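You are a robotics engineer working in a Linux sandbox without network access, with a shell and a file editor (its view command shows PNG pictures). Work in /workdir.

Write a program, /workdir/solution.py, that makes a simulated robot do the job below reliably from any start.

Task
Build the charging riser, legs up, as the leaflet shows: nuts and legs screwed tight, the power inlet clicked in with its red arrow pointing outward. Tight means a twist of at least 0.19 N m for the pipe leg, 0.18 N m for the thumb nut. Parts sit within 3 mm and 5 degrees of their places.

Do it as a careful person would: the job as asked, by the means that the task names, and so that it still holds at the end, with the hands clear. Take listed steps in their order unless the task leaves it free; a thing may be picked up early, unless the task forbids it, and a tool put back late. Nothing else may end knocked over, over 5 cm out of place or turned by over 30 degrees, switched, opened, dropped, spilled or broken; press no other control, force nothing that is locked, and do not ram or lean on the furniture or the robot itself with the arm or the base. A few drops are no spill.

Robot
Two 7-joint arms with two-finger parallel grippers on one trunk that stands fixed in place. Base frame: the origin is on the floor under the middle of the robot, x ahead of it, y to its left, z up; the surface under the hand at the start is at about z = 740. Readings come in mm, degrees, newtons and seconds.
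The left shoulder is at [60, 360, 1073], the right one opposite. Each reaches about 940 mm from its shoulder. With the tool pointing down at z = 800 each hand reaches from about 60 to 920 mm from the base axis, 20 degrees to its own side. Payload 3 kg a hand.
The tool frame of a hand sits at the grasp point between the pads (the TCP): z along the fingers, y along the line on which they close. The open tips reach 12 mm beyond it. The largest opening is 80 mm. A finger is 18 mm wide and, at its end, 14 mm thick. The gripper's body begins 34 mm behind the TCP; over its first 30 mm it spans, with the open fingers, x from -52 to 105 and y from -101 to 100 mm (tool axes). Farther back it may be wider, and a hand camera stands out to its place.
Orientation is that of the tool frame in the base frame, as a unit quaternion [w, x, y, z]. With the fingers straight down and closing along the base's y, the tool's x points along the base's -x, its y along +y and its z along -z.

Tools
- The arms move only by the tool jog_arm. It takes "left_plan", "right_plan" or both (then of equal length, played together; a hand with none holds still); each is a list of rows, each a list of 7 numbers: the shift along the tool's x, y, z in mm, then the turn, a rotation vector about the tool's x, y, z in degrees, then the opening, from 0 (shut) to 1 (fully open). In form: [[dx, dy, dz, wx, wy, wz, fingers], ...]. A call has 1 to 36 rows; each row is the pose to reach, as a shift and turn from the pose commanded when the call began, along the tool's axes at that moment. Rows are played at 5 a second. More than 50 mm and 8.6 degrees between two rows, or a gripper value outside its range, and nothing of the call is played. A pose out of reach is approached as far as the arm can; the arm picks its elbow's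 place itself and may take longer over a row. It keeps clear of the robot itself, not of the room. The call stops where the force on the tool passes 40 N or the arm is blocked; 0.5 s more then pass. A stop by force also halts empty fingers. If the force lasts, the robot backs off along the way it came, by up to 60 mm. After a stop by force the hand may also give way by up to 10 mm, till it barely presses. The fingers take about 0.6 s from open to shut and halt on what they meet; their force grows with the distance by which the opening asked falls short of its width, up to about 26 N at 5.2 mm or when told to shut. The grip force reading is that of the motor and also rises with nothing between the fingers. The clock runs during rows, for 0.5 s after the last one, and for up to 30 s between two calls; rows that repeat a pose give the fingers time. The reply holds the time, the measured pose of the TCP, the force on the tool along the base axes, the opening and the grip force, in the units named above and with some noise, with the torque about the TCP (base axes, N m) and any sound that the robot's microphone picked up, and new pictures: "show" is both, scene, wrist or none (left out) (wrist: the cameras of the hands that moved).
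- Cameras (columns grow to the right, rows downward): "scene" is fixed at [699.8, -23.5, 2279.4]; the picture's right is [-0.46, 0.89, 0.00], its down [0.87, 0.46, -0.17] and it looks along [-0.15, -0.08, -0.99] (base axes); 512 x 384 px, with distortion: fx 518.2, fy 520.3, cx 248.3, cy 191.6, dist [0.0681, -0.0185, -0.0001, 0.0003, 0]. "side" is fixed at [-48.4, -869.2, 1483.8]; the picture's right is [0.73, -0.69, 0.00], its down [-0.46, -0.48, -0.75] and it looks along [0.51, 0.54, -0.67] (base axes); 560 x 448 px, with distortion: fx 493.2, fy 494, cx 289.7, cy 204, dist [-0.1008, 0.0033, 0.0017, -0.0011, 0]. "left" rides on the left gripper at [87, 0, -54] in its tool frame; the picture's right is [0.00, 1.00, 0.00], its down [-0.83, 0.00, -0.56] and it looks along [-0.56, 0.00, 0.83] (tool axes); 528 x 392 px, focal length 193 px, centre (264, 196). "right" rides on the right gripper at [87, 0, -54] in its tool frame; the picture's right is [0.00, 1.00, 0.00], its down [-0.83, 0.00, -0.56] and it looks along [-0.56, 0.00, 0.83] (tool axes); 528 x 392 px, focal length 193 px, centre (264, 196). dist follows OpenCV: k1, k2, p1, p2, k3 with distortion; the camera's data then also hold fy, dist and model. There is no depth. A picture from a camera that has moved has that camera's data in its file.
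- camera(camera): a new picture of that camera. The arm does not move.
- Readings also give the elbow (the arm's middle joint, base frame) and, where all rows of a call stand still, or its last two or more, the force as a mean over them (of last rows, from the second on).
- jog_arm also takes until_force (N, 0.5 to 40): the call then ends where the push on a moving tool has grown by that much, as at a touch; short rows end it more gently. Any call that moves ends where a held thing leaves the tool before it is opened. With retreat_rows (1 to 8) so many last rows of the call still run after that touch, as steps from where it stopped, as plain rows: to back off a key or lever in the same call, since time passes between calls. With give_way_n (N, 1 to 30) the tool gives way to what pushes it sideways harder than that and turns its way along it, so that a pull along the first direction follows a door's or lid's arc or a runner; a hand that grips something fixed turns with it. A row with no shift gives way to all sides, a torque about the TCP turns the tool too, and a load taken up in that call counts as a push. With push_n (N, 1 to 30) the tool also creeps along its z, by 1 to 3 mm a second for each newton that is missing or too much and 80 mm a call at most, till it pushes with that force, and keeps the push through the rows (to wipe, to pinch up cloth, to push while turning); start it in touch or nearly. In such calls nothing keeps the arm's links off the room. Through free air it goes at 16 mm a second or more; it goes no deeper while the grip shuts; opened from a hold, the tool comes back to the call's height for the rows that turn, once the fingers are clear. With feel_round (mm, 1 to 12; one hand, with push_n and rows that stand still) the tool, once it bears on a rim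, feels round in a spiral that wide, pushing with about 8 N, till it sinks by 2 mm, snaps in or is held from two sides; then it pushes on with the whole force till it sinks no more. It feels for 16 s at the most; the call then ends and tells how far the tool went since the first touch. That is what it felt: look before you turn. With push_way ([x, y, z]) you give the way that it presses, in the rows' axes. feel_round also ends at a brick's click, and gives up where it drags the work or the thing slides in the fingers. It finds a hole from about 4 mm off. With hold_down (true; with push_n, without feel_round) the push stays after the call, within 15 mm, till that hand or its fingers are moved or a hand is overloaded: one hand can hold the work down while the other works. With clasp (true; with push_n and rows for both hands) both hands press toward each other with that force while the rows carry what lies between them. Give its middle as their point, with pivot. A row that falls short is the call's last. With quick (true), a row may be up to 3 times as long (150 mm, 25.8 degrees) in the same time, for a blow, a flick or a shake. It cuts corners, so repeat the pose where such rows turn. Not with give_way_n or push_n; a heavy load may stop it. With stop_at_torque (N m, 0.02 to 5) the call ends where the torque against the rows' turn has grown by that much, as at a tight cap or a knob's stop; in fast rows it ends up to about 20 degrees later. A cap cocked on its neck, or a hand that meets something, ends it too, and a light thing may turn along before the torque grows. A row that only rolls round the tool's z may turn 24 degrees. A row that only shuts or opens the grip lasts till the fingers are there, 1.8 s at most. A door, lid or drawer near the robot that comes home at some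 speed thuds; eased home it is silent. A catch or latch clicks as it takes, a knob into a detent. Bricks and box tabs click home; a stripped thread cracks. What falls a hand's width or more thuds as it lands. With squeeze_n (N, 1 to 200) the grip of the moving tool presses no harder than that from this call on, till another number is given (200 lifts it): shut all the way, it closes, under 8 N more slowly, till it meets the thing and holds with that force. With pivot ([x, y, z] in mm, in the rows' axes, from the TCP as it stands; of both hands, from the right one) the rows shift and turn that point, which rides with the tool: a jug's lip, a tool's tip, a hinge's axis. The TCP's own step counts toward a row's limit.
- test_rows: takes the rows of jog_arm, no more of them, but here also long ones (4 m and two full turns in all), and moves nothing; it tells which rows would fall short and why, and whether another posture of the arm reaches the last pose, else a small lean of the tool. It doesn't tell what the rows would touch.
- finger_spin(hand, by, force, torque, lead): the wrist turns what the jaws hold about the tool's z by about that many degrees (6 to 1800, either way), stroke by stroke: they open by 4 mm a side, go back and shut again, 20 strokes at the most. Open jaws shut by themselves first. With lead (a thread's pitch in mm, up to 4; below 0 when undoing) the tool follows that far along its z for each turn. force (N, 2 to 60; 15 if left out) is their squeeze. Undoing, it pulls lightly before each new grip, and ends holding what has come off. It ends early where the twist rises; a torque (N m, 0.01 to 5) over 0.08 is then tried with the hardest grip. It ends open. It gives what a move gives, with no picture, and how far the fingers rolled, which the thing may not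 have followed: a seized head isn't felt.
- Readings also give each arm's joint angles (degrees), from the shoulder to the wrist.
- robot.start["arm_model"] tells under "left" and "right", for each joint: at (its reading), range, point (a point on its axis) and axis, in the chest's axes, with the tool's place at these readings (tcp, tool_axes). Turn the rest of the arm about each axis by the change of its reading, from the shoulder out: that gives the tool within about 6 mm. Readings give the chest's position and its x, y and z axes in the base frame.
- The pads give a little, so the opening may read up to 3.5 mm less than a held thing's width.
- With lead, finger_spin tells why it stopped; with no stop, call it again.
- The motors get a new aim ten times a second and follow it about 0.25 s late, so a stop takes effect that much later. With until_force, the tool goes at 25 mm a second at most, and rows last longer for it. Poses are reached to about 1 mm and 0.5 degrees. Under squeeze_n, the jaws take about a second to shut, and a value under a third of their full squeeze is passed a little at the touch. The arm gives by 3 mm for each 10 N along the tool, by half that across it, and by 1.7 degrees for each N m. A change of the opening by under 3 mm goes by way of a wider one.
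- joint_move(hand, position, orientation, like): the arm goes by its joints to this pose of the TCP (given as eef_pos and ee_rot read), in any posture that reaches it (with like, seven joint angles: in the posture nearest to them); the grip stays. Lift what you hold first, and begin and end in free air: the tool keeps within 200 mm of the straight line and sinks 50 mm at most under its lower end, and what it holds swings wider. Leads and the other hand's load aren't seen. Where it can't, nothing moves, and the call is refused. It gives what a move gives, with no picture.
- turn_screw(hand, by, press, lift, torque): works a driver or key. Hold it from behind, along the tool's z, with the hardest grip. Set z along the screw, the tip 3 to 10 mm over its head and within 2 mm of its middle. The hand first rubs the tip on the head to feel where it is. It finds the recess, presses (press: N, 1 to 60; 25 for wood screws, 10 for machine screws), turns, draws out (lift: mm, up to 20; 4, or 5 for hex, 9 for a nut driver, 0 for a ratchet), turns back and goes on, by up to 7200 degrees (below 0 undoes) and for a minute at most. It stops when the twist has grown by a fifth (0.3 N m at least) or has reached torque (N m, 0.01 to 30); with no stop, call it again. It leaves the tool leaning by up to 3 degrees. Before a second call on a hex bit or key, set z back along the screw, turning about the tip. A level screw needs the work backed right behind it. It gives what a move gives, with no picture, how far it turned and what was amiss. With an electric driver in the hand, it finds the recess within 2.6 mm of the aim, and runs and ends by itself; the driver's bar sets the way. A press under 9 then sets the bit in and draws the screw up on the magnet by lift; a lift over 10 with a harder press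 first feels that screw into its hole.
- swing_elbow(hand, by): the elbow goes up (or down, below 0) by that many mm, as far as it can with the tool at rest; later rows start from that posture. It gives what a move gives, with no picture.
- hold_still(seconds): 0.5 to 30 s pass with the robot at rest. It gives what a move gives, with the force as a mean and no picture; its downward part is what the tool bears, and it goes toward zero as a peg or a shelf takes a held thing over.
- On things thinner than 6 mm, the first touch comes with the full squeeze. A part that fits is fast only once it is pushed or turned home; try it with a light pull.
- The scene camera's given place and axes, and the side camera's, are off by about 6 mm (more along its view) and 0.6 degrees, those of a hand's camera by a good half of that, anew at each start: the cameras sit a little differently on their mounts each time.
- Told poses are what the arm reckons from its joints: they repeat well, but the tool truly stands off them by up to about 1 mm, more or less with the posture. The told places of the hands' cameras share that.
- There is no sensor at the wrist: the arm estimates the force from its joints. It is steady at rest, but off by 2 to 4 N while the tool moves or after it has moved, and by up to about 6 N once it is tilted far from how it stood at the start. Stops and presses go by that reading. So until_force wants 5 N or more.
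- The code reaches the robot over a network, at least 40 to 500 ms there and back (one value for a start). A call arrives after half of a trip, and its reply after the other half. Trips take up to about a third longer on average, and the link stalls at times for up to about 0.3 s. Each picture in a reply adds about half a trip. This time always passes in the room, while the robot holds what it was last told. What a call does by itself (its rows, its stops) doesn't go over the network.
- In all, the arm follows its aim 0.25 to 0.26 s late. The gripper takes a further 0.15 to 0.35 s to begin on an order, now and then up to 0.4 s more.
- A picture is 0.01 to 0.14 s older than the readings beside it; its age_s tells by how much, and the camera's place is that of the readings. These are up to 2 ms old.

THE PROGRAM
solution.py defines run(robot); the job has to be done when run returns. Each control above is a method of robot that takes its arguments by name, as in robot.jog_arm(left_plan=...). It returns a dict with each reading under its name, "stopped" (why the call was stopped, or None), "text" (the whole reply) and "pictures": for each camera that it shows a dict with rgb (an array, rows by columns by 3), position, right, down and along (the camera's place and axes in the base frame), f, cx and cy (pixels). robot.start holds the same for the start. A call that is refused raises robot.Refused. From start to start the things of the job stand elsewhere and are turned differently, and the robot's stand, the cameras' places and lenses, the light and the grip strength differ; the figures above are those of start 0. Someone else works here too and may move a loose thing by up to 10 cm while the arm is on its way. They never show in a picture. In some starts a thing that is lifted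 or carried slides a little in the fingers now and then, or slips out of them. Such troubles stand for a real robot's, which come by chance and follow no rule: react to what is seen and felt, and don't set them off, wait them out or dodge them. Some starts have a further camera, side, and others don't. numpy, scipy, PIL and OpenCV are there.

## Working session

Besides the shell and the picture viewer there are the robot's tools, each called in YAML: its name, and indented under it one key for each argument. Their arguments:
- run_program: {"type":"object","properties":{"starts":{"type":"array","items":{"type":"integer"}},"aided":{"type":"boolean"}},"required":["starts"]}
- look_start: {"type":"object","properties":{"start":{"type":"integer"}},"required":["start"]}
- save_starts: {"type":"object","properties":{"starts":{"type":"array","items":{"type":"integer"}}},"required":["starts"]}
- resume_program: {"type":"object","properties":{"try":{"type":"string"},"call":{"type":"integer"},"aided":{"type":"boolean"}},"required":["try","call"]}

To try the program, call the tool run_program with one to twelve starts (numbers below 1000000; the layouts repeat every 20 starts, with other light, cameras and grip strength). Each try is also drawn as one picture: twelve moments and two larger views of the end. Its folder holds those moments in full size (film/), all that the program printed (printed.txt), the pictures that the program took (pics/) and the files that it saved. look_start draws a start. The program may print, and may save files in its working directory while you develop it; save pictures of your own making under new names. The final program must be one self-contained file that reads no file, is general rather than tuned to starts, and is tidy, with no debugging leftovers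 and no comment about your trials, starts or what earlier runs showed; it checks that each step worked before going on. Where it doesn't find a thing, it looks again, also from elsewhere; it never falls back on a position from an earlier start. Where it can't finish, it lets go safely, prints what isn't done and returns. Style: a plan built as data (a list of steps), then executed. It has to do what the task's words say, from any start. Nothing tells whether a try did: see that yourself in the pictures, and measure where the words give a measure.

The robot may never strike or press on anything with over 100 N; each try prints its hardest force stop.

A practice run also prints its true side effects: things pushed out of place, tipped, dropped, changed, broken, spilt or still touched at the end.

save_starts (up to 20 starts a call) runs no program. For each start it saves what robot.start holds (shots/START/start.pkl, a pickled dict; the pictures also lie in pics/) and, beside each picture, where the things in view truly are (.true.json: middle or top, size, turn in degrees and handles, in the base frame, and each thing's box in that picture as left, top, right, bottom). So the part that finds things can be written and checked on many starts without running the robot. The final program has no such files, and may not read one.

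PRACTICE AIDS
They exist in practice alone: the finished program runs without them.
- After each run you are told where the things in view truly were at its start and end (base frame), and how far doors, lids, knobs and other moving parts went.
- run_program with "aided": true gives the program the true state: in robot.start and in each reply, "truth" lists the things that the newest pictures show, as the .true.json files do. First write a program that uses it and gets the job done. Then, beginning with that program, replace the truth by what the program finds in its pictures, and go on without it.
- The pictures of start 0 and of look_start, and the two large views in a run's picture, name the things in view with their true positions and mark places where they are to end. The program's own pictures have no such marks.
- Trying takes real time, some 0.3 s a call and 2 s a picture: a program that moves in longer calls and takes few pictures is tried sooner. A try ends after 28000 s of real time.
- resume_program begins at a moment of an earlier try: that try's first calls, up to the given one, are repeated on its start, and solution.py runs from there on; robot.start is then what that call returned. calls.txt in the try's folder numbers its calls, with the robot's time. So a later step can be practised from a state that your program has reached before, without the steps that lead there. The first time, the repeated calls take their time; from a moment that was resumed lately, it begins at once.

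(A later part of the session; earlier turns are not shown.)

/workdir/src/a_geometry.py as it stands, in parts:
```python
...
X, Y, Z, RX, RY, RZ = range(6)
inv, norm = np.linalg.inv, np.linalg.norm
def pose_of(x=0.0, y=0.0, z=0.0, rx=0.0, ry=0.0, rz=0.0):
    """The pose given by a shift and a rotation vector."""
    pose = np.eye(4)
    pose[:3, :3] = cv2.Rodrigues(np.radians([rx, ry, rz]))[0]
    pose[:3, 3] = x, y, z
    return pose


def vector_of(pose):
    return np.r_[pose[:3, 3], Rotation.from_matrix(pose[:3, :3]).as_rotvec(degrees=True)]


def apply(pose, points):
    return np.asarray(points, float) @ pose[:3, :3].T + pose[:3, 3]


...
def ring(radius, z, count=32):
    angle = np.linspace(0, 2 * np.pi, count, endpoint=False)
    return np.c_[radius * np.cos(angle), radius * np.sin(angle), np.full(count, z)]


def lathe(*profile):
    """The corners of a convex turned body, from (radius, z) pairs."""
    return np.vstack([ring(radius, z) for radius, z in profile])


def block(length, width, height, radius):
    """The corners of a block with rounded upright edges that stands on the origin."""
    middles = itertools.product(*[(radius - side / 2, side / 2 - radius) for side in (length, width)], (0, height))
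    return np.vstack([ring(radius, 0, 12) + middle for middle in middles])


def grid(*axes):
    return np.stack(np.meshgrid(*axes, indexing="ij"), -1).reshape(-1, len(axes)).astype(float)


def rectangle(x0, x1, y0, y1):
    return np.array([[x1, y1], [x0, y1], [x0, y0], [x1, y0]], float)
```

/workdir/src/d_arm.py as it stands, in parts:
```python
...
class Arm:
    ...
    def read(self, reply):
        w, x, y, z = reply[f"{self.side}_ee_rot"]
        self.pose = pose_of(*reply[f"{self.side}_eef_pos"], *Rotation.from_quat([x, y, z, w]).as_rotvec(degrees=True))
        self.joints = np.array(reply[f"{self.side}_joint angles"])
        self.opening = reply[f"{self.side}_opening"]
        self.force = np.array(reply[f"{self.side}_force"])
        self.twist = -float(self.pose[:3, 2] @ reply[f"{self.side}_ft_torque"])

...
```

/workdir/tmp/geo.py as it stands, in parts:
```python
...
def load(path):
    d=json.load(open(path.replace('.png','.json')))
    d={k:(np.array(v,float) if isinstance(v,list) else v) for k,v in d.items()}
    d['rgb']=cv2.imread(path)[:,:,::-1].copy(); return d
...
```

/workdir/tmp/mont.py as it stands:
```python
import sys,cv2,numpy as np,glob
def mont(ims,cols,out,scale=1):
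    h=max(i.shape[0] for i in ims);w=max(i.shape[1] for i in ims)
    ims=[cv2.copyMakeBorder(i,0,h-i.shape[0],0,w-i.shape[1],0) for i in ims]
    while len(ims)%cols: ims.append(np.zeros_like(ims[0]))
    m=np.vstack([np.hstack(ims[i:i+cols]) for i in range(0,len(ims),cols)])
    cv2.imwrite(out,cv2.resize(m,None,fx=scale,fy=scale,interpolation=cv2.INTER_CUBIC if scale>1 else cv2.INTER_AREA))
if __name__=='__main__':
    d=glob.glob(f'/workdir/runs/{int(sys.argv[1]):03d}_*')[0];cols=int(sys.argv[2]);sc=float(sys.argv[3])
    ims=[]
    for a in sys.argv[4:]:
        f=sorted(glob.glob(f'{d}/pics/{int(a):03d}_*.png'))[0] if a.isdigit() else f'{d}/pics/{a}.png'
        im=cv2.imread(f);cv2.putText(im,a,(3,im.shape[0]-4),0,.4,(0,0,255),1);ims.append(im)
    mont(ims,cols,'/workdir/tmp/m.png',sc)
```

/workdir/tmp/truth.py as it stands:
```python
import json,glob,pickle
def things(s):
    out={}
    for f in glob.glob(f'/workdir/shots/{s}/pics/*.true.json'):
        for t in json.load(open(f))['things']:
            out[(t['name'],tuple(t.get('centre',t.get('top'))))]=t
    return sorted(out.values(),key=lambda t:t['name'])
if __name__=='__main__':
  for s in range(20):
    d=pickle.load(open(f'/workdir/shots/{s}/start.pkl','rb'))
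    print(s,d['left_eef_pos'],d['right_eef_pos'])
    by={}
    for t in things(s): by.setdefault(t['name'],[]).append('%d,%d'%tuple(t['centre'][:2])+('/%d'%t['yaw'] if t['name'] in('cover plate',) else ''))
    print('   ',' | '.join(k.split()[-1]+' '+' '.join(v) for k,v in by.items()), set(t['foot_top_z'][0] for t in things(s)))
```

View /workdir/tmp/m.png

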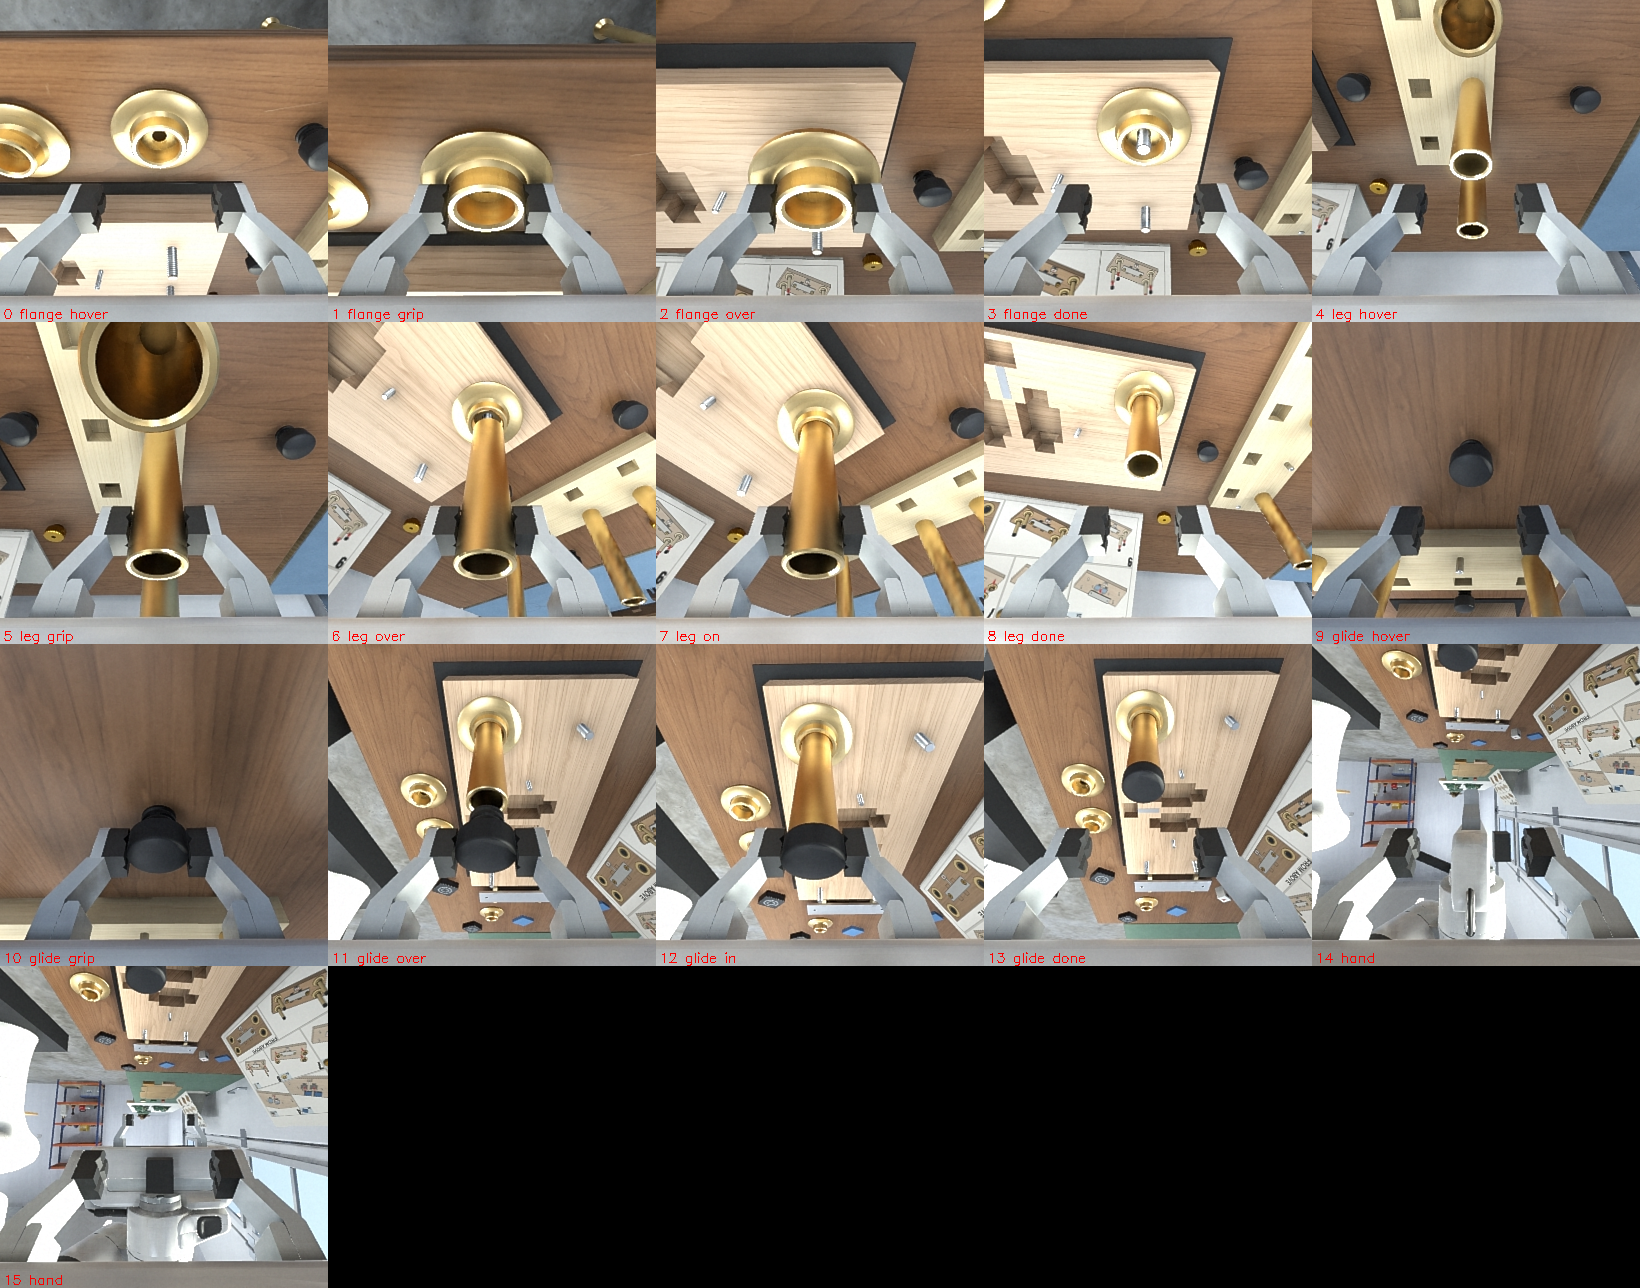

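```bash
cd /workdir/tmp && cat fitb.py && python - <<'E'
import pickle,numpy as np,cv2
from mont import mont
ims=[]
for s in (1,4,7,10,15,17):
    d=pickle.load(open(f'../shots/{s}/start.pkl','rb'))
    for k in ('left','right'): ims.append(np.ascontiguousarray(d['pictures'][k]['rgb'][:,:,::-1]))
print({k:(v if k!='rgb' else v.shape) for k,v in d['pictures']['left'].items()}, list(d))
mont(ims,4,'m.png',0.85)
E
head -c 700 ../shots/1/pics/000_left.true.json; python truth.py | head -8
```

```text
from cal0 import *
from scipy.ndimage import map_coordinates
for p in pics: p['cx']-=.5;p['cy']-=.5
mr,zr,ml,zl=pickle.load(open('cal0.pkl','rb'))
names='hx hy px py pc sw sl ix0 ix1 iy'.split()
d0=np.array([97.5,210,25.6,25.6,33,13.5,45.6,-91,-65,17.6])
def model(d):
    hx,hy,px,py,pc,sw,sl,ix0,ix1,iy=d
    polys=[np.array([[hx,hy],[-hx,hy],[-hx,-hy],[hx,-hy]])]
    cr=np.array([[sl,sw],[px,sw],[px,py],[-px,py],[-px,sw],[-sl,sw],[-sl,-sw],[-px,-sw],[-px,-py],[px,-py],[px,-sw],[sl,-sw]])[::-1]
    polys+=[cr+[0,pc],cr-[0,pc],np.array([[ix1,iy],[ix0,iy],[ix0,-iy],[ix1,-iy]])[::-1]]
    return polys
def samples(d):
    P=[];T=[]
    for q,q0 in zip(model(d),model(d0)):
        for i in range(len(q)):
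            L=np.linalg.norm(q0[i]-q0[i-1]);n=int(L/(6 if L>100 else 2.5));t=np.linspace(2.5/L,1-2.5/L,n)[:,None]
            P.append(q[i-1]*(1-t)+q[i]*t);T.append(np.tile((q0[i]-q0[i-1])/L,(n,1)))
    return np.c_[np.vstack(P),np.zeros(sum(map(len,P)))],np.c_[np.vstack(T),np.zeros(sum(map(len,P)))]
def place(b,P): return P@Rot.from_euler('z',b[3],degrees=True).as_matrix().T+b[:3]
def edges(p,P,Q,reach):
    uv=project(p,P);t=project(p,Q)-uv;t/=np.linalg.norm(t,axis=1)[:,None];n=np.c_[-t[:,1],t[:,0]]
    g=cv2.GaussianBlur(p['rgb'].astype(np.float32).mean(2),(0,0),.6)
    s=np.arange(-reach-.5,reach+.51,.25)
    pr=0
    for k in (-1,0,1):
        xy=uv[:,None]+s[None,:,None]*n[:,None]+k*t[:,None]
        pr=pr+map_coordinates(g,[xy[...,1],xy[...,0]],order=3,mode='nearest')/3
    G=pr[:,:-4]-pr[:,4:];j=G.argmax(1).clip(1,G.shape[1]-2);r=np.arange(len(j))
    off=s[2:-2][j]+.25*np.clip((G[r,j-1]-G[r,j+1])/(2*(G[r,j-1]+G[r,j+1]-2*G[r,j])-1e-9),-1,1)
    ok=(G[r,j]>5)&(uv>4).all(1)&(uv[:,0]<523)&(uv[:,1]<255)&((P-p['position'])@p['along']>20)
    return uv+off[:,None]*n,n,ok
def run(idx,m,z):
    x=np.r_[m,526,-132.5,z,-6,0,d0]
    for reach in (4,2,1.5):
        P,T=samples(x[11:]);E=[edges(fix(pics[i],x),place(x[6:10],P),place(x[6:10],P+T),reach) for i in idx]
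        def res(x,split=False):
            W=place(x[6:10],samples(x[11:])[0])
            r=[((project(fix(pics[i],x),W[ok])-e[ok])*n[ok]).sum(1)+x[10] for i,(e,n,ok) in zip(idx,E)]
            return r if split else np.concatenate(r)
        s=least_squares(res,x,loss='cauchy',f_scale=.3);x=s.x
        print(len(s.fun),np.median(abs(s.fun)),x[:11],dict(zip(names,x[11:].round(2).tolist())))
    for i,(e,n,ok) in zip(idx,E):
        P=samples(x[11:])[0][ok]
        s=least_squares(lambda b:((project(fix(pics[i],x),place(x[6:10]+b,P))-e[ok])*n[ok]).sum(1)+x[10],np.zeros(4),loss='cauchy',f_scale=.2)
        print(i,ok.sum(),s.x,np.median(abs(s.fun)))
    return x
if __name__=='__main__':
    xr=run(range(13),mr,zr);xl=run(range(18,27),ml,zl)
    pickle.dump((xr,xl),open('cal1.pkl','wb'))
{'position': array([ 466.2,  255.4, 1067.2]), 'right': array([-8.e-04,  1.e+00,  4.e-04]), 'down': array([8.262e-01, 4.000e-04, 5.633e-01]), 'along': array([ 5.633e-01,  8.000e-04, -8.262e-01]), 'f': 193.2, 'cx': 264.0, 'cy': 196.0, 'age_s': 0.027, 'rgb': (392, 528, 3)} ['stopped', 'text', 'time_s', 'left_eef_pos', 'left_ee_rot', 'left_force', 'left_ft_torque', 'left_opening', 'left_grasp_force', 'left_joint angles', 'left_elbow', 'right_eef_pos', 'right_ee_rot', 'right_force', 'right_ft_torque', 'right_opening', 'right_grasp_force', 'right_joint angles', 'right_elbow', 'chest position', 'chest axes', 'pictures', 'arm_model']
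{"time_s": 0.0, "things": [{"name": "leg flange", "centre": [391.0, 197.0, 750.0], "size": [72.0, 72.0, 20.0], "yaw": 179.0, "tilt": 0, "foot_top_z": [740.0, 760.0], "box": [338, 27, 396, 94]}, {"name": "foot glide", "centre": [718.0, 248.0, 754.0], "size": [30.0, 30.0, 28.0], "yaw": -63.0, "tilt": 0, "foot_top_z": [740.0, 768.0], "box": [341, 236, 357, 250]}, {"name": "leg flange", "centre": [369.0, -11.0, 750.0], "size": [72.0, 72.0, 20.0], "yaw": -100.0, "tilt": 0, "foot_top_z": [740.0, 760.0], "box": [177, 2, 236, 75]}, {"name": "foot glide", "centre": [502.0, 410.0, 754.0], "size": [30.0, 30.0, 28.0], "yaw": 71.0, "tilt": 0, "foot_top_z": [740.0, 768.0], "box": [468, 138, 500, 159]}, {"0 [479.7, 73.3, 1045.6] [529.1, -453.8, 1019.1]
    unit 332,-377 351,-655 | plate 510,-435/-6 | pad 735,-553 518,-631 | glide 388,147 360,218 569,132 611,388 | flange 374,35 372,-72 365,-170 426,-558 | leg 429,278 506,270 584,262 {752.0, 760.0, 740.0}
1 [480.5, 63.8, 998.8] [450.9, -356.8, 1028.5]
    unit 424,-576 339,-363 | plate 510,-385/-6 | pad 714,-513 534,-468 | glide 718,248 502,410 365,311 432,421 | flange 391,197 369,-11 341,-121 343,-223 | leg 428,328 506,320 584,312 {752.0, 760.0, 740.0}
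2 [631.5, 247.8, 992.6] [601.1, -328.2, 1059.8]
    unit 515,-525 343,-255 | plate 510,-285/-6 | pad 699,-361 573,-403 | glide 406,305 609,498 816,396 566,283 | flange 388,227 362,109 346,-60 394,-391 | leg 428,428 506,420 584,412 {752.0, 760.0, 740.0}
3 [556.1, 96.2, 1085.4] [579.1, -386.7, 1057.4]
    unit 410,-533 314,-408 | plate 510,-385/-6 | pad 708,-385 556,-495 | glide 657,376 780,232 435,201 410,407 | flange 381,84 376,-11 333,-136 348,-253 | leg 428,328 506,320 584,312 {752.0, 760.0, 740.0}
```

View /workdir/tmp/m.png

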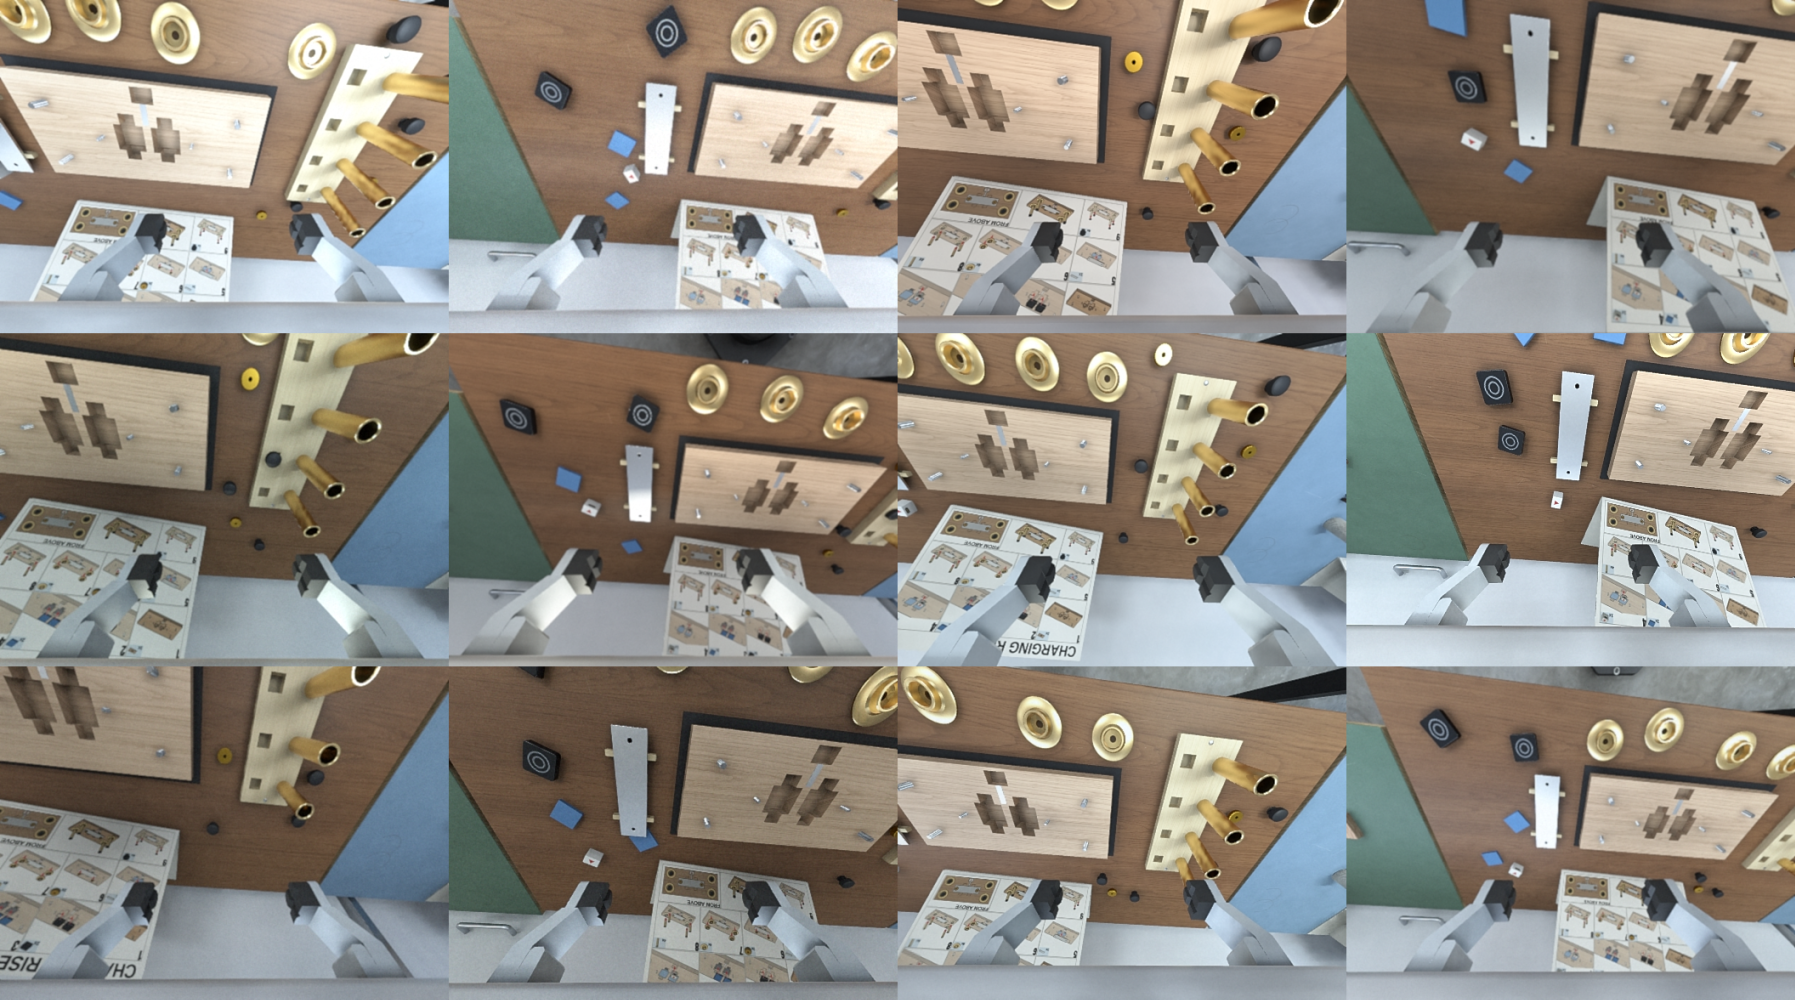

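```bash
cd /workdir/tmp && cat ov.py | head -40; cat fitp.py | head -20; python - <<'E'
import pickle,numpy as np,cv2
from mont import mont
ims=[]
for r,idx in ((4,None),(5,None),(7,None)):
    log=pickle.load(open(f'../runs/00{r}_start0/log.pkl','rb'))
    print(r,[(i,l[1],l[3]) for i,l in enumerate(log)])
log=pickle.load(open(f'../runs/007_start0/log.pkl','rb'))
for i in (10,0):
    im=np.ascontiguousarray(log[i][2]['rgb'][212:,84:444,::-1]);ims.append(im)
mont(ims,1,'m.png',3)
E
```

```text
from fitb import *
from mont import mont
xr,xl=pickle.load(open('cal1.pkl','rb'))
P=[fix(p,xr if i<18 else xl) for i,p in enumerate(pics)]
def old(i,n):
    p=load(f'../runs/002_start0/pics/{i:03d}_{n}.png');p['cx']-=.5;p['cy']-=.5;return fix(p,xr if n=='right' else xl)
def circ(r,z,c=(0,0)): t=np.linspace(0,2*np.pi,40);return np.c_[c[0]+r*np.cos(t),c[1]+r*np.sin(t),z+0*t]
def rect(a,b,z,c=(0,0)):
    q=np.array([[a,b],[-a,b],[-a,-b],[a,-b],[a,b]])+c
    return np.vstack([np.c_[np.linspace(q[i],q[i+1],12),np.full(12,z)] for i in range(4)])
def ov(p,curves,pose,S=480):
    W=place(np.array(pose,float),np.vstack(curves));uv=project(p,W);c=(uv.min(0)+uv.max(0))/2;k=S/((uv.max(0)-uv.min(0)).max()+14)
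    M=np.array([[k,0,S/2-k*c[0]],[0,k,S/2-k*c[1]]])
    im=cv2.warpAffine(p['rgb'],M,(S,S),flags=cv2.INTER_CUBIC)[:,:,::-1].copy()
    for q in uv@M[:,:2].T+M[:,2]: cv2.circle(im,(int(round(q[0])),int(round(q[1]))),1,(0,0,255),-1)
    cv2.putText(im,'%.1f px/mm'%(k*p['f']/((W.mean(0)-p['position'])@p['along'])),(2,14),0,.5,(255,0,255),1)
    return im
B=xr[6:10];BL=xl[6:10]
if __name__=='__main__':
  nut=onz(old(35,'left'),[(946-660)/1.25-.4,(1215-980)/1.25-.4],751.5);print(nut)
  inl=onz(old(26,'right'),[(1003-660)/1.25,(749-490)/1.25],770);print(inl)
  fl=onz(old(31,'right'),[329.5/1.25,(1211-980)/1.25],745);print(fl)
  ims=[ov(P[12],[circ(5,0,(52,-160)),circ(5,25,(52,-160))],B),ov(P[11],[circ(5,0,(52,-160)),circ(5,25,(52,-160))],B),
  ov(P[12],[circ(3,0,(0,-82)),circ(3,17,(0,-82))],B),ov(P[10],[rect(26,26,0,(0,33)),rect(26,26,-23,(0,33)),rect(10,13.6,-19,(36,33))],B),
  ov(old(21,'right'),[rect(12.75,17.9,0,(-78.5,0)),rect(12.75,17.9,-12,(-78.5,0))],B),
  ov(old(35,'left'),[circ(15,0),circ(15,12),circ(3,12)],[nut[0],nut[1],739.6,0]),
  ov(old(36,'left'),[circ(10,0),circ(15,16),circ(15,25),circ(12,28)],[611,388,739.6,0]),
  ov(old(35,'left'),[circ(10,0),circ(15,16),circ(15,25),circ(12,28)],[611,388,739.6,0]),
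  ov(old(31,'right'),[circ(36,0),circ(36,4),circ(6,4),circ(18,20),circ(14,20),circ(18,8)],[426,-558,740.6,0]),
  ov(old(29,'right'),[circ(36,0),circ(36,4),circ(6,4),circ(18,20),circ(14,20),circ(18,8)],[426,-558,740.6,0]),
  ov(old(29,'right'),[rect(25,25,0),rect(25,25,15),circ(9,15),circ(16.5,15)],[332,-377,740.6,48]),
  ov(old(26,'right'),[rect(18,27,0,(82,0)),rect(18,27,5,(82,0)),circ(4,5,(82,0))],[510,-435,752.6,-6]),
  ov(old(26,'right'),[rect(12,17,0),rect(12,17,30)],[inl[0],inl[1],740.6,35]),
  ov(P[15],[rect(12,17,0),rect(12,17,30)],[inl[0],inl[1],740.6,35]),
  ov(P[14],[rect(12,17,0),rect(12,17,30)],[inl[0],inl[1],740.6,35]),
  ov(P[28],[circ(13.5,0),circ(13.5,115),circ(10.5,115)],[584,262,759.6,0])]
  mont(ims,4,'m.png')
import sys; sys.path.insert(0,'../src')
from ov import *
from a_geometry import lathe,block
def sil(p,W,step=2.):
    uv=project(p,W).astype(np.float32);h=cv2.convexHull(uv,returnPoints=False)[:,0];a,b=h,np.roll(h,-1)
    L=np.linalg.norm(uv[b]-uv[a],axis=1);c=np.r_[0,np.cumsum(L)];s=np.arange(step/2,c[-1],step);k=np.searchsorted(c,s)-1
    return a[k],b[k],((s-c[k])/L[k])[:,None]
def cedges(p,P,Q,reach):
    uv=project(p,P);t=project(p,Q)-uv;t/=np.linalg.norm(t,axis=1)[:,None];n=np.c_[t[:,1],-t[:,0]]
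    lab=cv2.cvtColor(p['rgb'].astype(np.float32)/255,cv2.COLOR_RGB2Lab)*np.float32([1,2,2])
    g=cv2.GaussianBlur(lab,(0,0),.6);s=np.arange(-reach-.5,reach+.51,.25)
    xy=uv[:,None]+s[None,:,None]*n[:,None]
    pr=np.stack([map_coordinates(g[...,c],[xy[...,1],xy[...,0]],order=3,mode='nearest') for c in range(3)],-1)
    G=np.linalg.norm(pr[:,:-4]-pr[:,4:],axis=2);j=G.argmax(1).clip(1,G.shape[1]-2);r=np.arange(len(j))
    off=s[2:-2][j]+.25*np.clip((G[r,j-1]-G[r,j+1])/(2*(G[r,j-1]+G[r,j+1]-2*G[r,j])-1e-9),-1,1)
    ok=(G[r,j]>3)&(uv>4).all(1)&(uv[:,0]<523)&(uv[:,1]<365)
    return uv+off[:,None]*n,n,ok
def fit(name,views,shape,x0,fixed=()):
    x=np.array(x0,float)
    W=lambda x:place(x[:4],shape(*x[4:]))
4 [(0, 'coil hover', 69.8), (1, 'coil grip', 49.1), (2, 'coil over', 0.0), (3, 'coil done', 56.9), (4, 'coil hover', 69.8), (5, 'coil grip', 49.1), (6, 'coil over', 49.1), (7, 'coil done', 57.3), (8, 'foam hover', 69.4), (9, 'foam grip', 48.8), (10, 'foam over', 48.4), (11, 'foam done', 57.3), (12, 'foam hover', 69.4), (13, 'foam grip', 48.4), (14, 'foam over', 48.4), (15, 'foam done', 57.3), (16, 'inlet hover', 44.1), (17, 'inlet grip', 23.0), (18, 'inlet over', 23.0), (19, 'inlet done', 45.2), (20, 'plate hover', 74.1), (21, 'plate grip', 53.8), (22, 'plate over', 53.8), (23, 'plate done', 69.8)]
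5 [(0, 'nut hover', 49.9), (1, 'nut grip', 26.9), (2, 'nut over', 26.5), (3, 'nut on', 26.5), (4, 'nut spun', 41.7), (5, 'nut spun', 41.7), (6, 'nut done', 41.3), (7, 'flange hover', 57.3), (8, 'flange grip', 0.0), (9, 'flange over', 0.0), (10, 'flange done', 55.4), (11, 'leg hover', 47.6), (12, 'leg grip', 0.0), (13, 'leg over', 0.0), (14, 'leg on', 0.0), (15, 'leg spun', 0.0), (16, 'leg done', 0.0), (17, 'glide hover', 49.9), (18, 'glide grip', 3.9), (19, 'glide over', 11.3), (20, 'glide in', 0.8), (21, 'glide done', 55.0)]
7 [(0, 'flange hover', 56.9), (1, 'flange grip', 37.8), (2, 'flange over', 37.8), (3, 'flange done', 54.6), (4, 'leg hover', 46.8), (5, 'leg grip', 26.5), (6, 'leg over', 26.5), (7, 'leg on', 26.5), (8, 'leg done', 34.7), (9, 'glide hover', 49.5), (10, 'glide grip', 28.9), (11, 'glide over', 28.9), (12, 'glide in', 28.9), (13, 'glide done', 54.6), (14, 'hand', 54.6), (15, 'hand', 54.6)]
```

View /workdir/tmp/m.png

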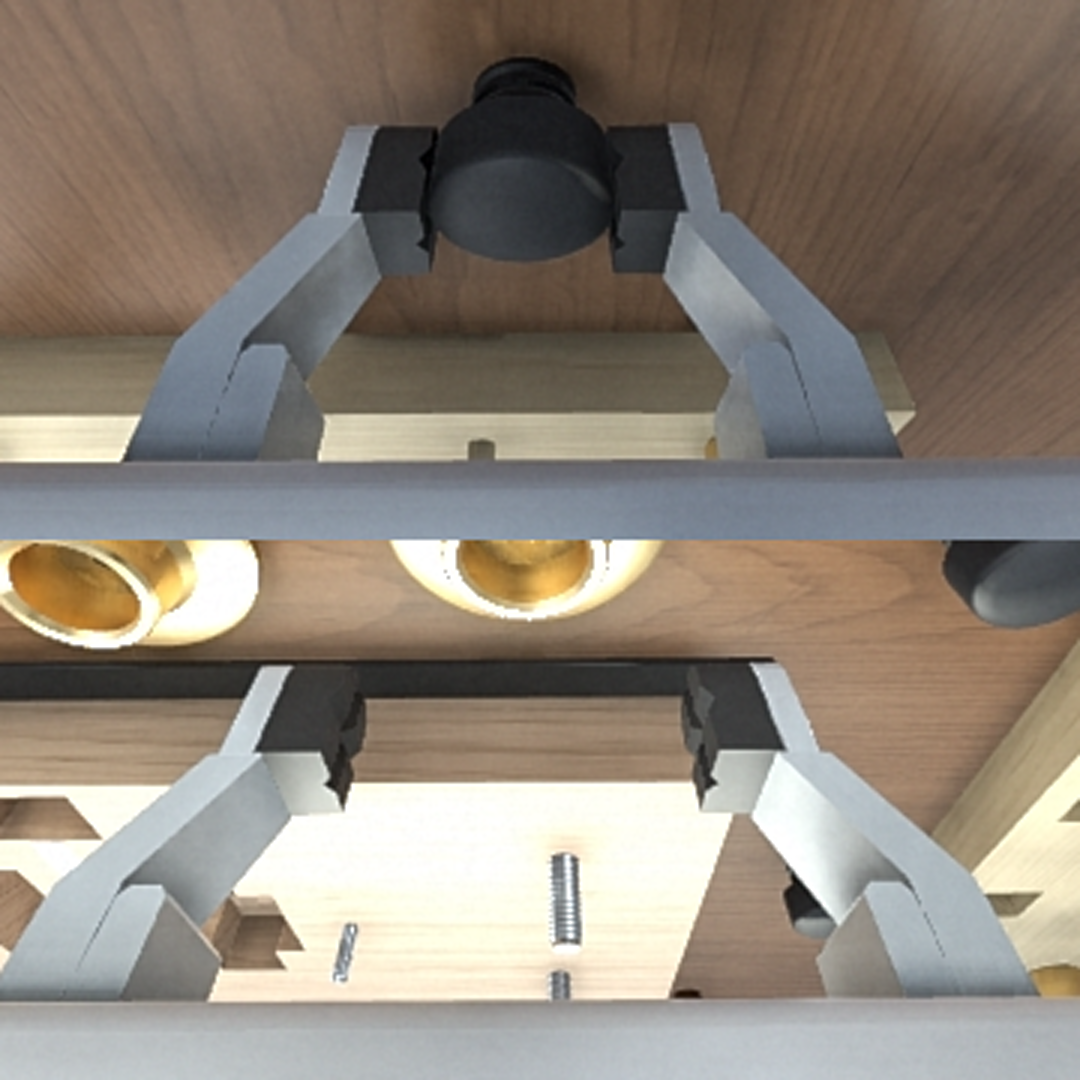

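```bash
cd /workdir && cat > src/b_kit.py <<'E'


# ---------------------------------------------------------------- the kit

@dataclass(eq=False)
class Shape:
    """What a camera sees of a thing: the outlines of convex solids, and closed curves on its top."""
    solids: list
    marks: list
    bright_inside: bool = False


@dataclass(eq=False)
class Kind:
    """A kind of part. Its frame sits in the middle of its underside."""
    name: str
    shape: Shape
    shade: str          # its colour beside the table's
    core: tuple         # height and radius of a level disc that shows this colour
    symmetry: int       # the turn after which it looks the same, 0 if it is round
    width: float        # between the fingers
    grip: float         # height of the grasp point

    def __post_init__(self):
        self.corners = np.vstack(self.shape.solids)
        self.radius, self.height = norm(self.corners[:, :2], axis=1).max(), self.corners[:, 2].max()


def level(corners, z=0.0):
    return np.c_[corners, np.full(len(corners), z)]


BOARD_SIZE, BOARD_HEIGHT = np.array([97.0, 210.0]), 30
POCKET = np.array([(46.05, -13.6), (26, -13.6), (26, -26), (-26, -26), (-26, -13.6), (-46.05, -13.6)])
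BOARD = Shape([], [level(rectangle(-97, 97, -210, 210)), level(rectangle(-91.2, -65.7, -17.9, 17.9)[::-1]),
                   *[level(np.r_[POCKET, -POCKET] + (0, y)) for y in (-33, 33)]], bright_inside=True)
ARROW = level([(-7, 0), (5, -7), (5, 7)], 27)

COIL = Kind("coil unit", Shape([block(50, 50, 15, 4)], []), "dark", (10, 23), 90, 50, 17.5)
FOAM = Kind("foam pad", Shape([block(49, 49, 8.5, 1)], []), "blue", (6, 21), 90, 49, 14)
INLET = Kind("power inlet", Shape([block(24, 34, 27, 1)], [ARROW]), "white", (15, 12), 360, 24, 28)
PLATE = Kind("cover plate", Shape([block(54, 200, 5, 1)], [ring(4, 5) + (0, y, 0) for y in (-82, 82)]),
             "white", (5, 26), 180, 54, 11)
NUT = Kind("thumb nut", Shape([lathe((14.5, 0), (14.5, 12))], [ring(3, 12)]), "gold", (8, 13), 0, 28, 14)
FLANGE = Kind("flange", Shape([lathe((36, 0), (36, 3)), lathe((18.5, 6), (18.5, 20))], [ring(14, 20)]),
              "gold", (4, 33), 0, 37, 21)
LEG = Kind("pipe leg", Shape([lathe((13.35, 0), (13.35, 115))], [ring(10.5, 115)]), "bore", (115, 9), 0, 26.7, 101)
GLIDE = Kind("foot glide", Shape([lathe((9.7, 0), (9.7, 14)), lathe((14.75, 14), (14.75, 24), (8, 27.3))], []),
             "dark", (17, 13), 0, 29.5, 25)
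E
cat > src/c_vision.py <<'E'


# ---------------------------------------------------------------- seeing

def finger_solids(opening):
    """The corners of the pads and of the shanks, in the tool's frame."""
    pad = grid((-9, 9), (0, 14.5), (-7, 11))
    shank = np.r_[grid((-9, 9), (10, 15), (-6,)), grid((-9, 9), (12, 27), (-22, -36))]
    return [(solid + (0, opening / 2, 0)) * (1, side, 1) for solid in (pad, shank) for side in (1, -1)]


def ramp(value, low, high):
    return np.clip((value - low) / (high - low), 0, 1)


def sample(image, pixels, how=cv2.INTER_LINEAR):
    """The image's values at a table of pixels."""
    return cv2.remap(image, pixels.astype(np.float32), None, how, borderMode=cv2.BORDER_REPLICATE)


@dataclass
class Camera:
    """What has been learnt about a hand camera."""
    mount: np.ndarray = field(default_factory=pose_of)     # its true pose relative to the told one
    table_colour: np.ndarray = None


class View:
    """A picture of a hand camera, with the pose that the tool had."""

    def __init__(self, picture, camera, tool, opening):
        self.camera, self.tool = camera, tool
        self.told = pose_of(*picture["position"])
        self.told[:3, :3] = Rotation.from_matrix(np.c_[picture["right"], picture["down"], picture["along"]]).as_matrix()
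        self.focus, self.middle = picture["f"], np.array([picture["cx"], picture["cy"]]) - 0.5
        self.rgb = cv2.GaussianBlur(picture["rgb"].astype(np.float32), (0, 0), 0.6)
        self.lab = cv2.cvtColor(self.rgb / 255, cv2.COLOR_RGB2Lab) * np.float32([1, 1.5, 1.5])
        self.clear = np.zeros(self.rgb.shape[:2], np.float32)
        self.clear[1:int(self.pixels(apply(tool, (14, 0, -34)))[1]) - 2, 1:-1] = 1
        for solid in finger_solids(opening):
            self.hide(apply(tool, solid))
        self.clear = cv2.erode(self.clear, np.ones((7, 7)))

    @property
    def pose(self):
        return self.told @ self.camera.mount

    def pixels(self, points):
        local = apply(inv(self.pose), points)
        return np.clip(self.middle + self.focus * local[..., :2] / np.maximum(local[..., 2:], 0.01), -9000, 9000)

    def hide(self, corners):
        cv2.fillConvexPoly(self.clear, cv2.convexHull(self.pixels(corners).round().astype(np.int32)), 0)

    def shows(self, pixels):
        return sample(self.clear, pixels[None], cv2.INTER_NEAREST)[0] > 0

    def contour(self, shape, pose):
        """Points on the edges that the shape would show: in its own frame, in the picture, and the outward normals."""
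        outlines = [self.pixels(apply(pose, solid)).astype(np.float32) for solid in shape.solids]
        orders = [cv2.convexHull(outline, returnPoints=False)[:, 0] for outline in outlines]
        loops = [solid[order[::-1]] for solid, order in zip(shape.solids, orders)]
        loops += [mark for mark in shape.marks if (inv(pose) @ self.pose)[2, 3] > mark[0, 2]]
        points, ahead = [], []
        for number, loop in enumerate(loops):
            sides = np.roll(loop, -1, axis=0) - loop
            ends = np.cumsum(norm(sides, axis=1))
            marks = np.arange(0.7, ends[-1], 0.16 * np.sqrt(ends[-1]))
            side = np.searchsorted(ends, marks)
            way = sides[side] / norm(sides[side], axis=1)[:, None]
            spots = loop[side] + sides[side] - way * (ends[side] - marks)[:, None]
            free = np.ones(len(spots), bool)
            for other, (outline, order) in enumerate(zip(outlines, orders)):
                if other != number < len(outlines):
                    free &= [cv2.pointPolygonTest(outline[order], pixel.tolist(), False) < 0
                             for pixel in self.pixels(apply(pose, spots))]
            points.append(spots[free])
            ahead.append((spots + 0.2 * way)[free])
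        points = np.vstack(points)
        pixels = self.pixels(apply(pose, points))
        normals = (self.pixels(apply(pose, np.vstack(ahead))) - pixels)[:, ::-1] * (-1, 1)
        return points, pixels, normals / (norm(normals, axis=1)[:, None] + 1e-9)

    def edges(self, shape, pose, reach):
        """Contour points that have an edge within reach pixels, that edge's pixel and normal, and how many were tried."""
        points, pixels, normals = self.contour(shape, pose)
        steps = np.arange(-reach - 0.75, reach + 0.8, 0.25)
        across = pixels[:, None] + steps[:, None] * normals[:, None]
        beside = normals[:, None, ::-1] * (-1, 1)
        profile = sum(sample(self.lab, across + k * beside, cv2.INTER_CUBIC) for k in (-1, 0, 1)) / 3
        change = profile[:, :-4] - profile[:, 4:]
        strength = change[..., 0] if shape.bright_inside else norm(change, axis=2)
        before, here, after = strength[:, :-2], strength[:, 1:-1], strength[:, 2:]
        worth = np.where((here >= before) & (here > after) & (here > 1.5), here, 0)
        best = np.arange(len(points)), (worth * np.exp(-2 * (steps[3:-3] / reach) ** 2)).argmax(1)
        bend = np.minimum(before + after - 2 * here, -1e-6)
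        offset = (steps[3:-3] + 0.125 * (before - after) / bend)[best]
        shown = self.shows(pixels)
        found = shown & (worth[best] > 0)
        return points[found], (pixels + offset[:, None] * normals)[found], normals[found], shown.sum()


def misses(views, edges, pose):
    """How many pixels the shape's contour lies outside the edges that were found."""
    return np.concatenate([((view.pixels(apply(pose, points)) - pixels) * normals).sum(1)
                           for view, (points, pixels, normals, _) in zip(views, edges)])


def fit(shape, views, pose, free, frame=None, reaches=(3, 2, 1.5)):
    """Moves the pose along the free axes of the frame till the shape lies on the pictures' edges.

    Returns that pose and the share of the contour that agrees with it.
    """
    frame = pose_of(*pose[:3, 3]) if frame is None else frame

    def moved(values):
        return frame @ pose_of(*values[1:] @ np.eye(6)[free]) @ inv(frame) @ pose

    for reach in reaches:
        edges = [view.edges(shape, pose, reach) for view in views]
        if sum(len(found[0]) for found in edges) < 12:
            return pose, 0.0
        result = least_squares(lambda values: np.r_[misses(views, edges, moved(values)) + values[0],
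                                                    2 * values[0], 0.03 * values[1:]],
                               np.zeros(len(free) + 1), loss="cauchy", f_scale=reach / 5, ftol=1e-4)
        pose = moved(result.x)
    return pose, (abs(result.fun[:-len(result.x)]) < 0.7).sum() / sum(found[3] for found in edges)


def spot_board(views, table_height):
    """Finds the board roughly, by laying its edges over the pictures as seen from above."""
    pitch, best = 4.0, (0, None)
    xs, ys = np.arange(0, 1100, pitch), np.arange(-800, 800, pitch)
    plane = grid(xs, ys, [table_height + BOARD_HEIGHT]).reshape(len(xs), len(ys), 3)
    slopes = 0
    for view in views:
        pixels = view.pixels(plane)
        slope = np.dstack(np.gradient(cv2.GaussianBlur(sample(view.lab[..., 0], pixels), (0, 0), 1)))
        slopes += slope * (sample(view.clear, pixels) / (norm(slope, axis=2) + 2))[..., None]
    for yaw in range(-90, 90, 3):
        mask = np.zeros((121, 121), np.float32)
        corners = [apply(pose_of(rz=yaw), mark)[:, 1::-1] / pitch + 60 for mark in BOARD.marks]
        cv2.fillPoly(mask, [loop.round().astype(np.int32) for loop in corners], 1)
        template = np.dstack(np.gradient(cv2.GaussianBlur(mask, (0, 0), 1)))
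        _, score, _, (column, row) = cv2.minMaxLoc(cv2.matchTemplate(slopes, template, cv2.TM_CCORR))
        if score > best[0]:
            best = score, pose_of(*plane[row + 60, column + 60], rz=yaw)
    return best


def calibrate(views, board):
    """Finds the mount of the views' camera together with the board's pose, which is returned with its agreement."""
    camera = views[0].camera
    for reach in (6, 4, 2, 1.5):
        edges, mount = [view.edges(BOARD, board, reach) for view in views], camera.mount

        def errors(values):
            camera.mount = mount @ pose_of(*values[:6])
            return np.r_[misses(views, edges, board @ pose_of(*values[6:9], rz=values[9])) + values[10],
                         0.03 * vector_of(camera.mount)]

        values = least_squares(errors, np.zeros(11), loss="cauchy", f_scale=reach / 5, ftol=1e-5).x
        camera.mount, board = mount @ pose_of(*values[:6]), board @ pose_of(*values[6:9], rz=values[9])
    return fit(BOARD, views, board, [X, Y, Z, RZ], reaches=(1.5,))
E
cat > tmp/lib.py <<'E'
import sys,pickle,glob,json,time
exec(''.join(open('/workdir/src/'+f).read() for f in ('a_geometry.py','b_kit.py','c_vision.py')))
from mont import mont
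np.set_printoptions(precision=2,suppress=True,linewidth=200)
CAM=np.eye(4);CAM[:3,:3]=Rotation.from_matrix(np.array([[0,1,0],[-.8272,0,-.5619],[-.5619,0,.8272]]).T).as_matrix();CAM[:3,3]=86.8,0,-53.2
def mkview(p,cam,opening):
    t=pose_of(*p['position']);t[:3,:3]=Rotation.from_matrix(np.c_[p['right'],p['down'],p['along']]).as_matrix()
    v=View(p,cam,t@inv(CAM),opening);v.raw=p['rgb'];return v
def startviews(s):
    d=pickle.load(open(f'/workdir/shots/{s}/start.pkl','rb'))
    return [mkview(d['pictures'][k],Camera(),80) for k in ('left','right')]
def crop(v,shape,pose,S=360,text='',reach=1.5):
    P,uv,n=v.contour(shape,pose);sh=v.shows(uv);u=uv[sh] if sh.sum()>3 else uv.clip(0,500)
    c=(u.min(0)+u.max(0))/2;k=S/((u.max(0)-u.min(0)).max()+14)
    M=np.array([[k,0,S/2-k*c[0]],[0,k,S/2-k*c[1]]])
    im=cv2.warpAffine(v.raw,M,(S,S),flags=cv2.INTER_CUBIC)[:,:,::-1].copy()
    e=v.edges(shape,pose,reach)[1]
    for q in e@M[:,:2].T+M[:,2]: cv2.circle(im,(int(round(q[0])),int(round(q[1]))),1,(0,255,0),-1)
    for q in uv[sh]@M[:,:2].T+M[:,2]: cv2.circle(im,(int(round(q[0])),int(round(q[1]))),1,(0,0,255),-1)
    cv2.putText(im,text,(2,14),0,.5,(255,0,255),1)
    return im
E
cd tmp && cat > t1.py <<'E'
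from lib import *
from truth import things
for s in range(20):
    vs=startviews(s);t=time.time();sc,b=spot_board(vs,740)
    pl=[x for x in things(s) if x['name']=='cover plate'][0]['centre']
    print(s,round(sc),vector_of(b)[[0,1,5]],np.array(pl[:2])+(16,303),'%.1f'%(time.time()-t),end=' ')
    for v in vs:
        for turn in (0,180):
            p,a=fit(BOARD,[v],b@pose_of(rz=turn),[X,Y,Z,RX,RY,RZ],reaches=(6,3,1.5));print('%.2f'%a,end=' ')
    print()
E
python t1.py
```

```text
0 498 [ 528. -132.   -6.] [ 526. -132.] 0.3 1.00 0.88 1.00 0.87 
1 562 [524. -84.  -6.] [526. -82.] 0.3 1.00 0.86 0.96 0.81 
2 222 [516.  20.  -6.] [526.  18.] 0.3 0.53 0.48 0.58 0.51 
3 454 [528. -80.  -6.] [526. -82.] 0.3 1.00 0.87 1.00 0.83 
4 443 [580. -28.  -6.] [576. -32.] 0.3 0.99 0.85 0.99 0.84 
5 497 [572. -32.  -6.] [576. -32.] 0.3 1.00 0.84 1.00 0.85 
6 295 [532. -32.  -9.] [526. -32.] 0.3 1.00 0.85 1.00 0.84 
7 566 [ 524. -132.   -6.] [ 526. -132.] 0.3 1.00 0.86 0.99 0.86 
8 579 [576.  16.  -6.] [576.  18.] 0.3 0.88 0.77 0.99 0.66 
9 515 [528.  16.  -6.] [526.  18.] 0.3 0.89 0.80 1.00 0.85 
10 506 [624.  16.  -6.] [626.  18.] 0.3 1.00 0.87 1.00 0.90 
11 558 [ 528. -132.   -6.] [ 526. -132.] 0.3 1.00 0.86 1.00 0.89 
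12 413 [576. -32.  -6.] [576. -32.] 0.3 0.52 0.45 1.00 0.87 
13 513 [628. -32.  -6.] [626. -32.] 0.3 0.95 0.80 0.99 0.87 
14 499 [576. -28.  -6.] [576. -32.] 0.3 1.00 0.86 0.98 0.70 
15 392 [520. -32.  -6.] [526. -32.] 0.3 1.00 0.80 0.94 0.81 
16 513 [532. -32.  -6.] [526. -32.] 0.3 1.00 0.88 1.00 0.88 
17 600 [624.  24.  -6.] [626.  18.] 0.3 1.00 0.61 0.98 0.85 
18 567 [576. -84.  -6.] [576. -82.] 0.3 1.00 0.89 1.00 0.87 
19 649 [ 628. -132.   -6.] [ 626. -132.] 0.3 1.00 0.86 1.00 0.87 
```

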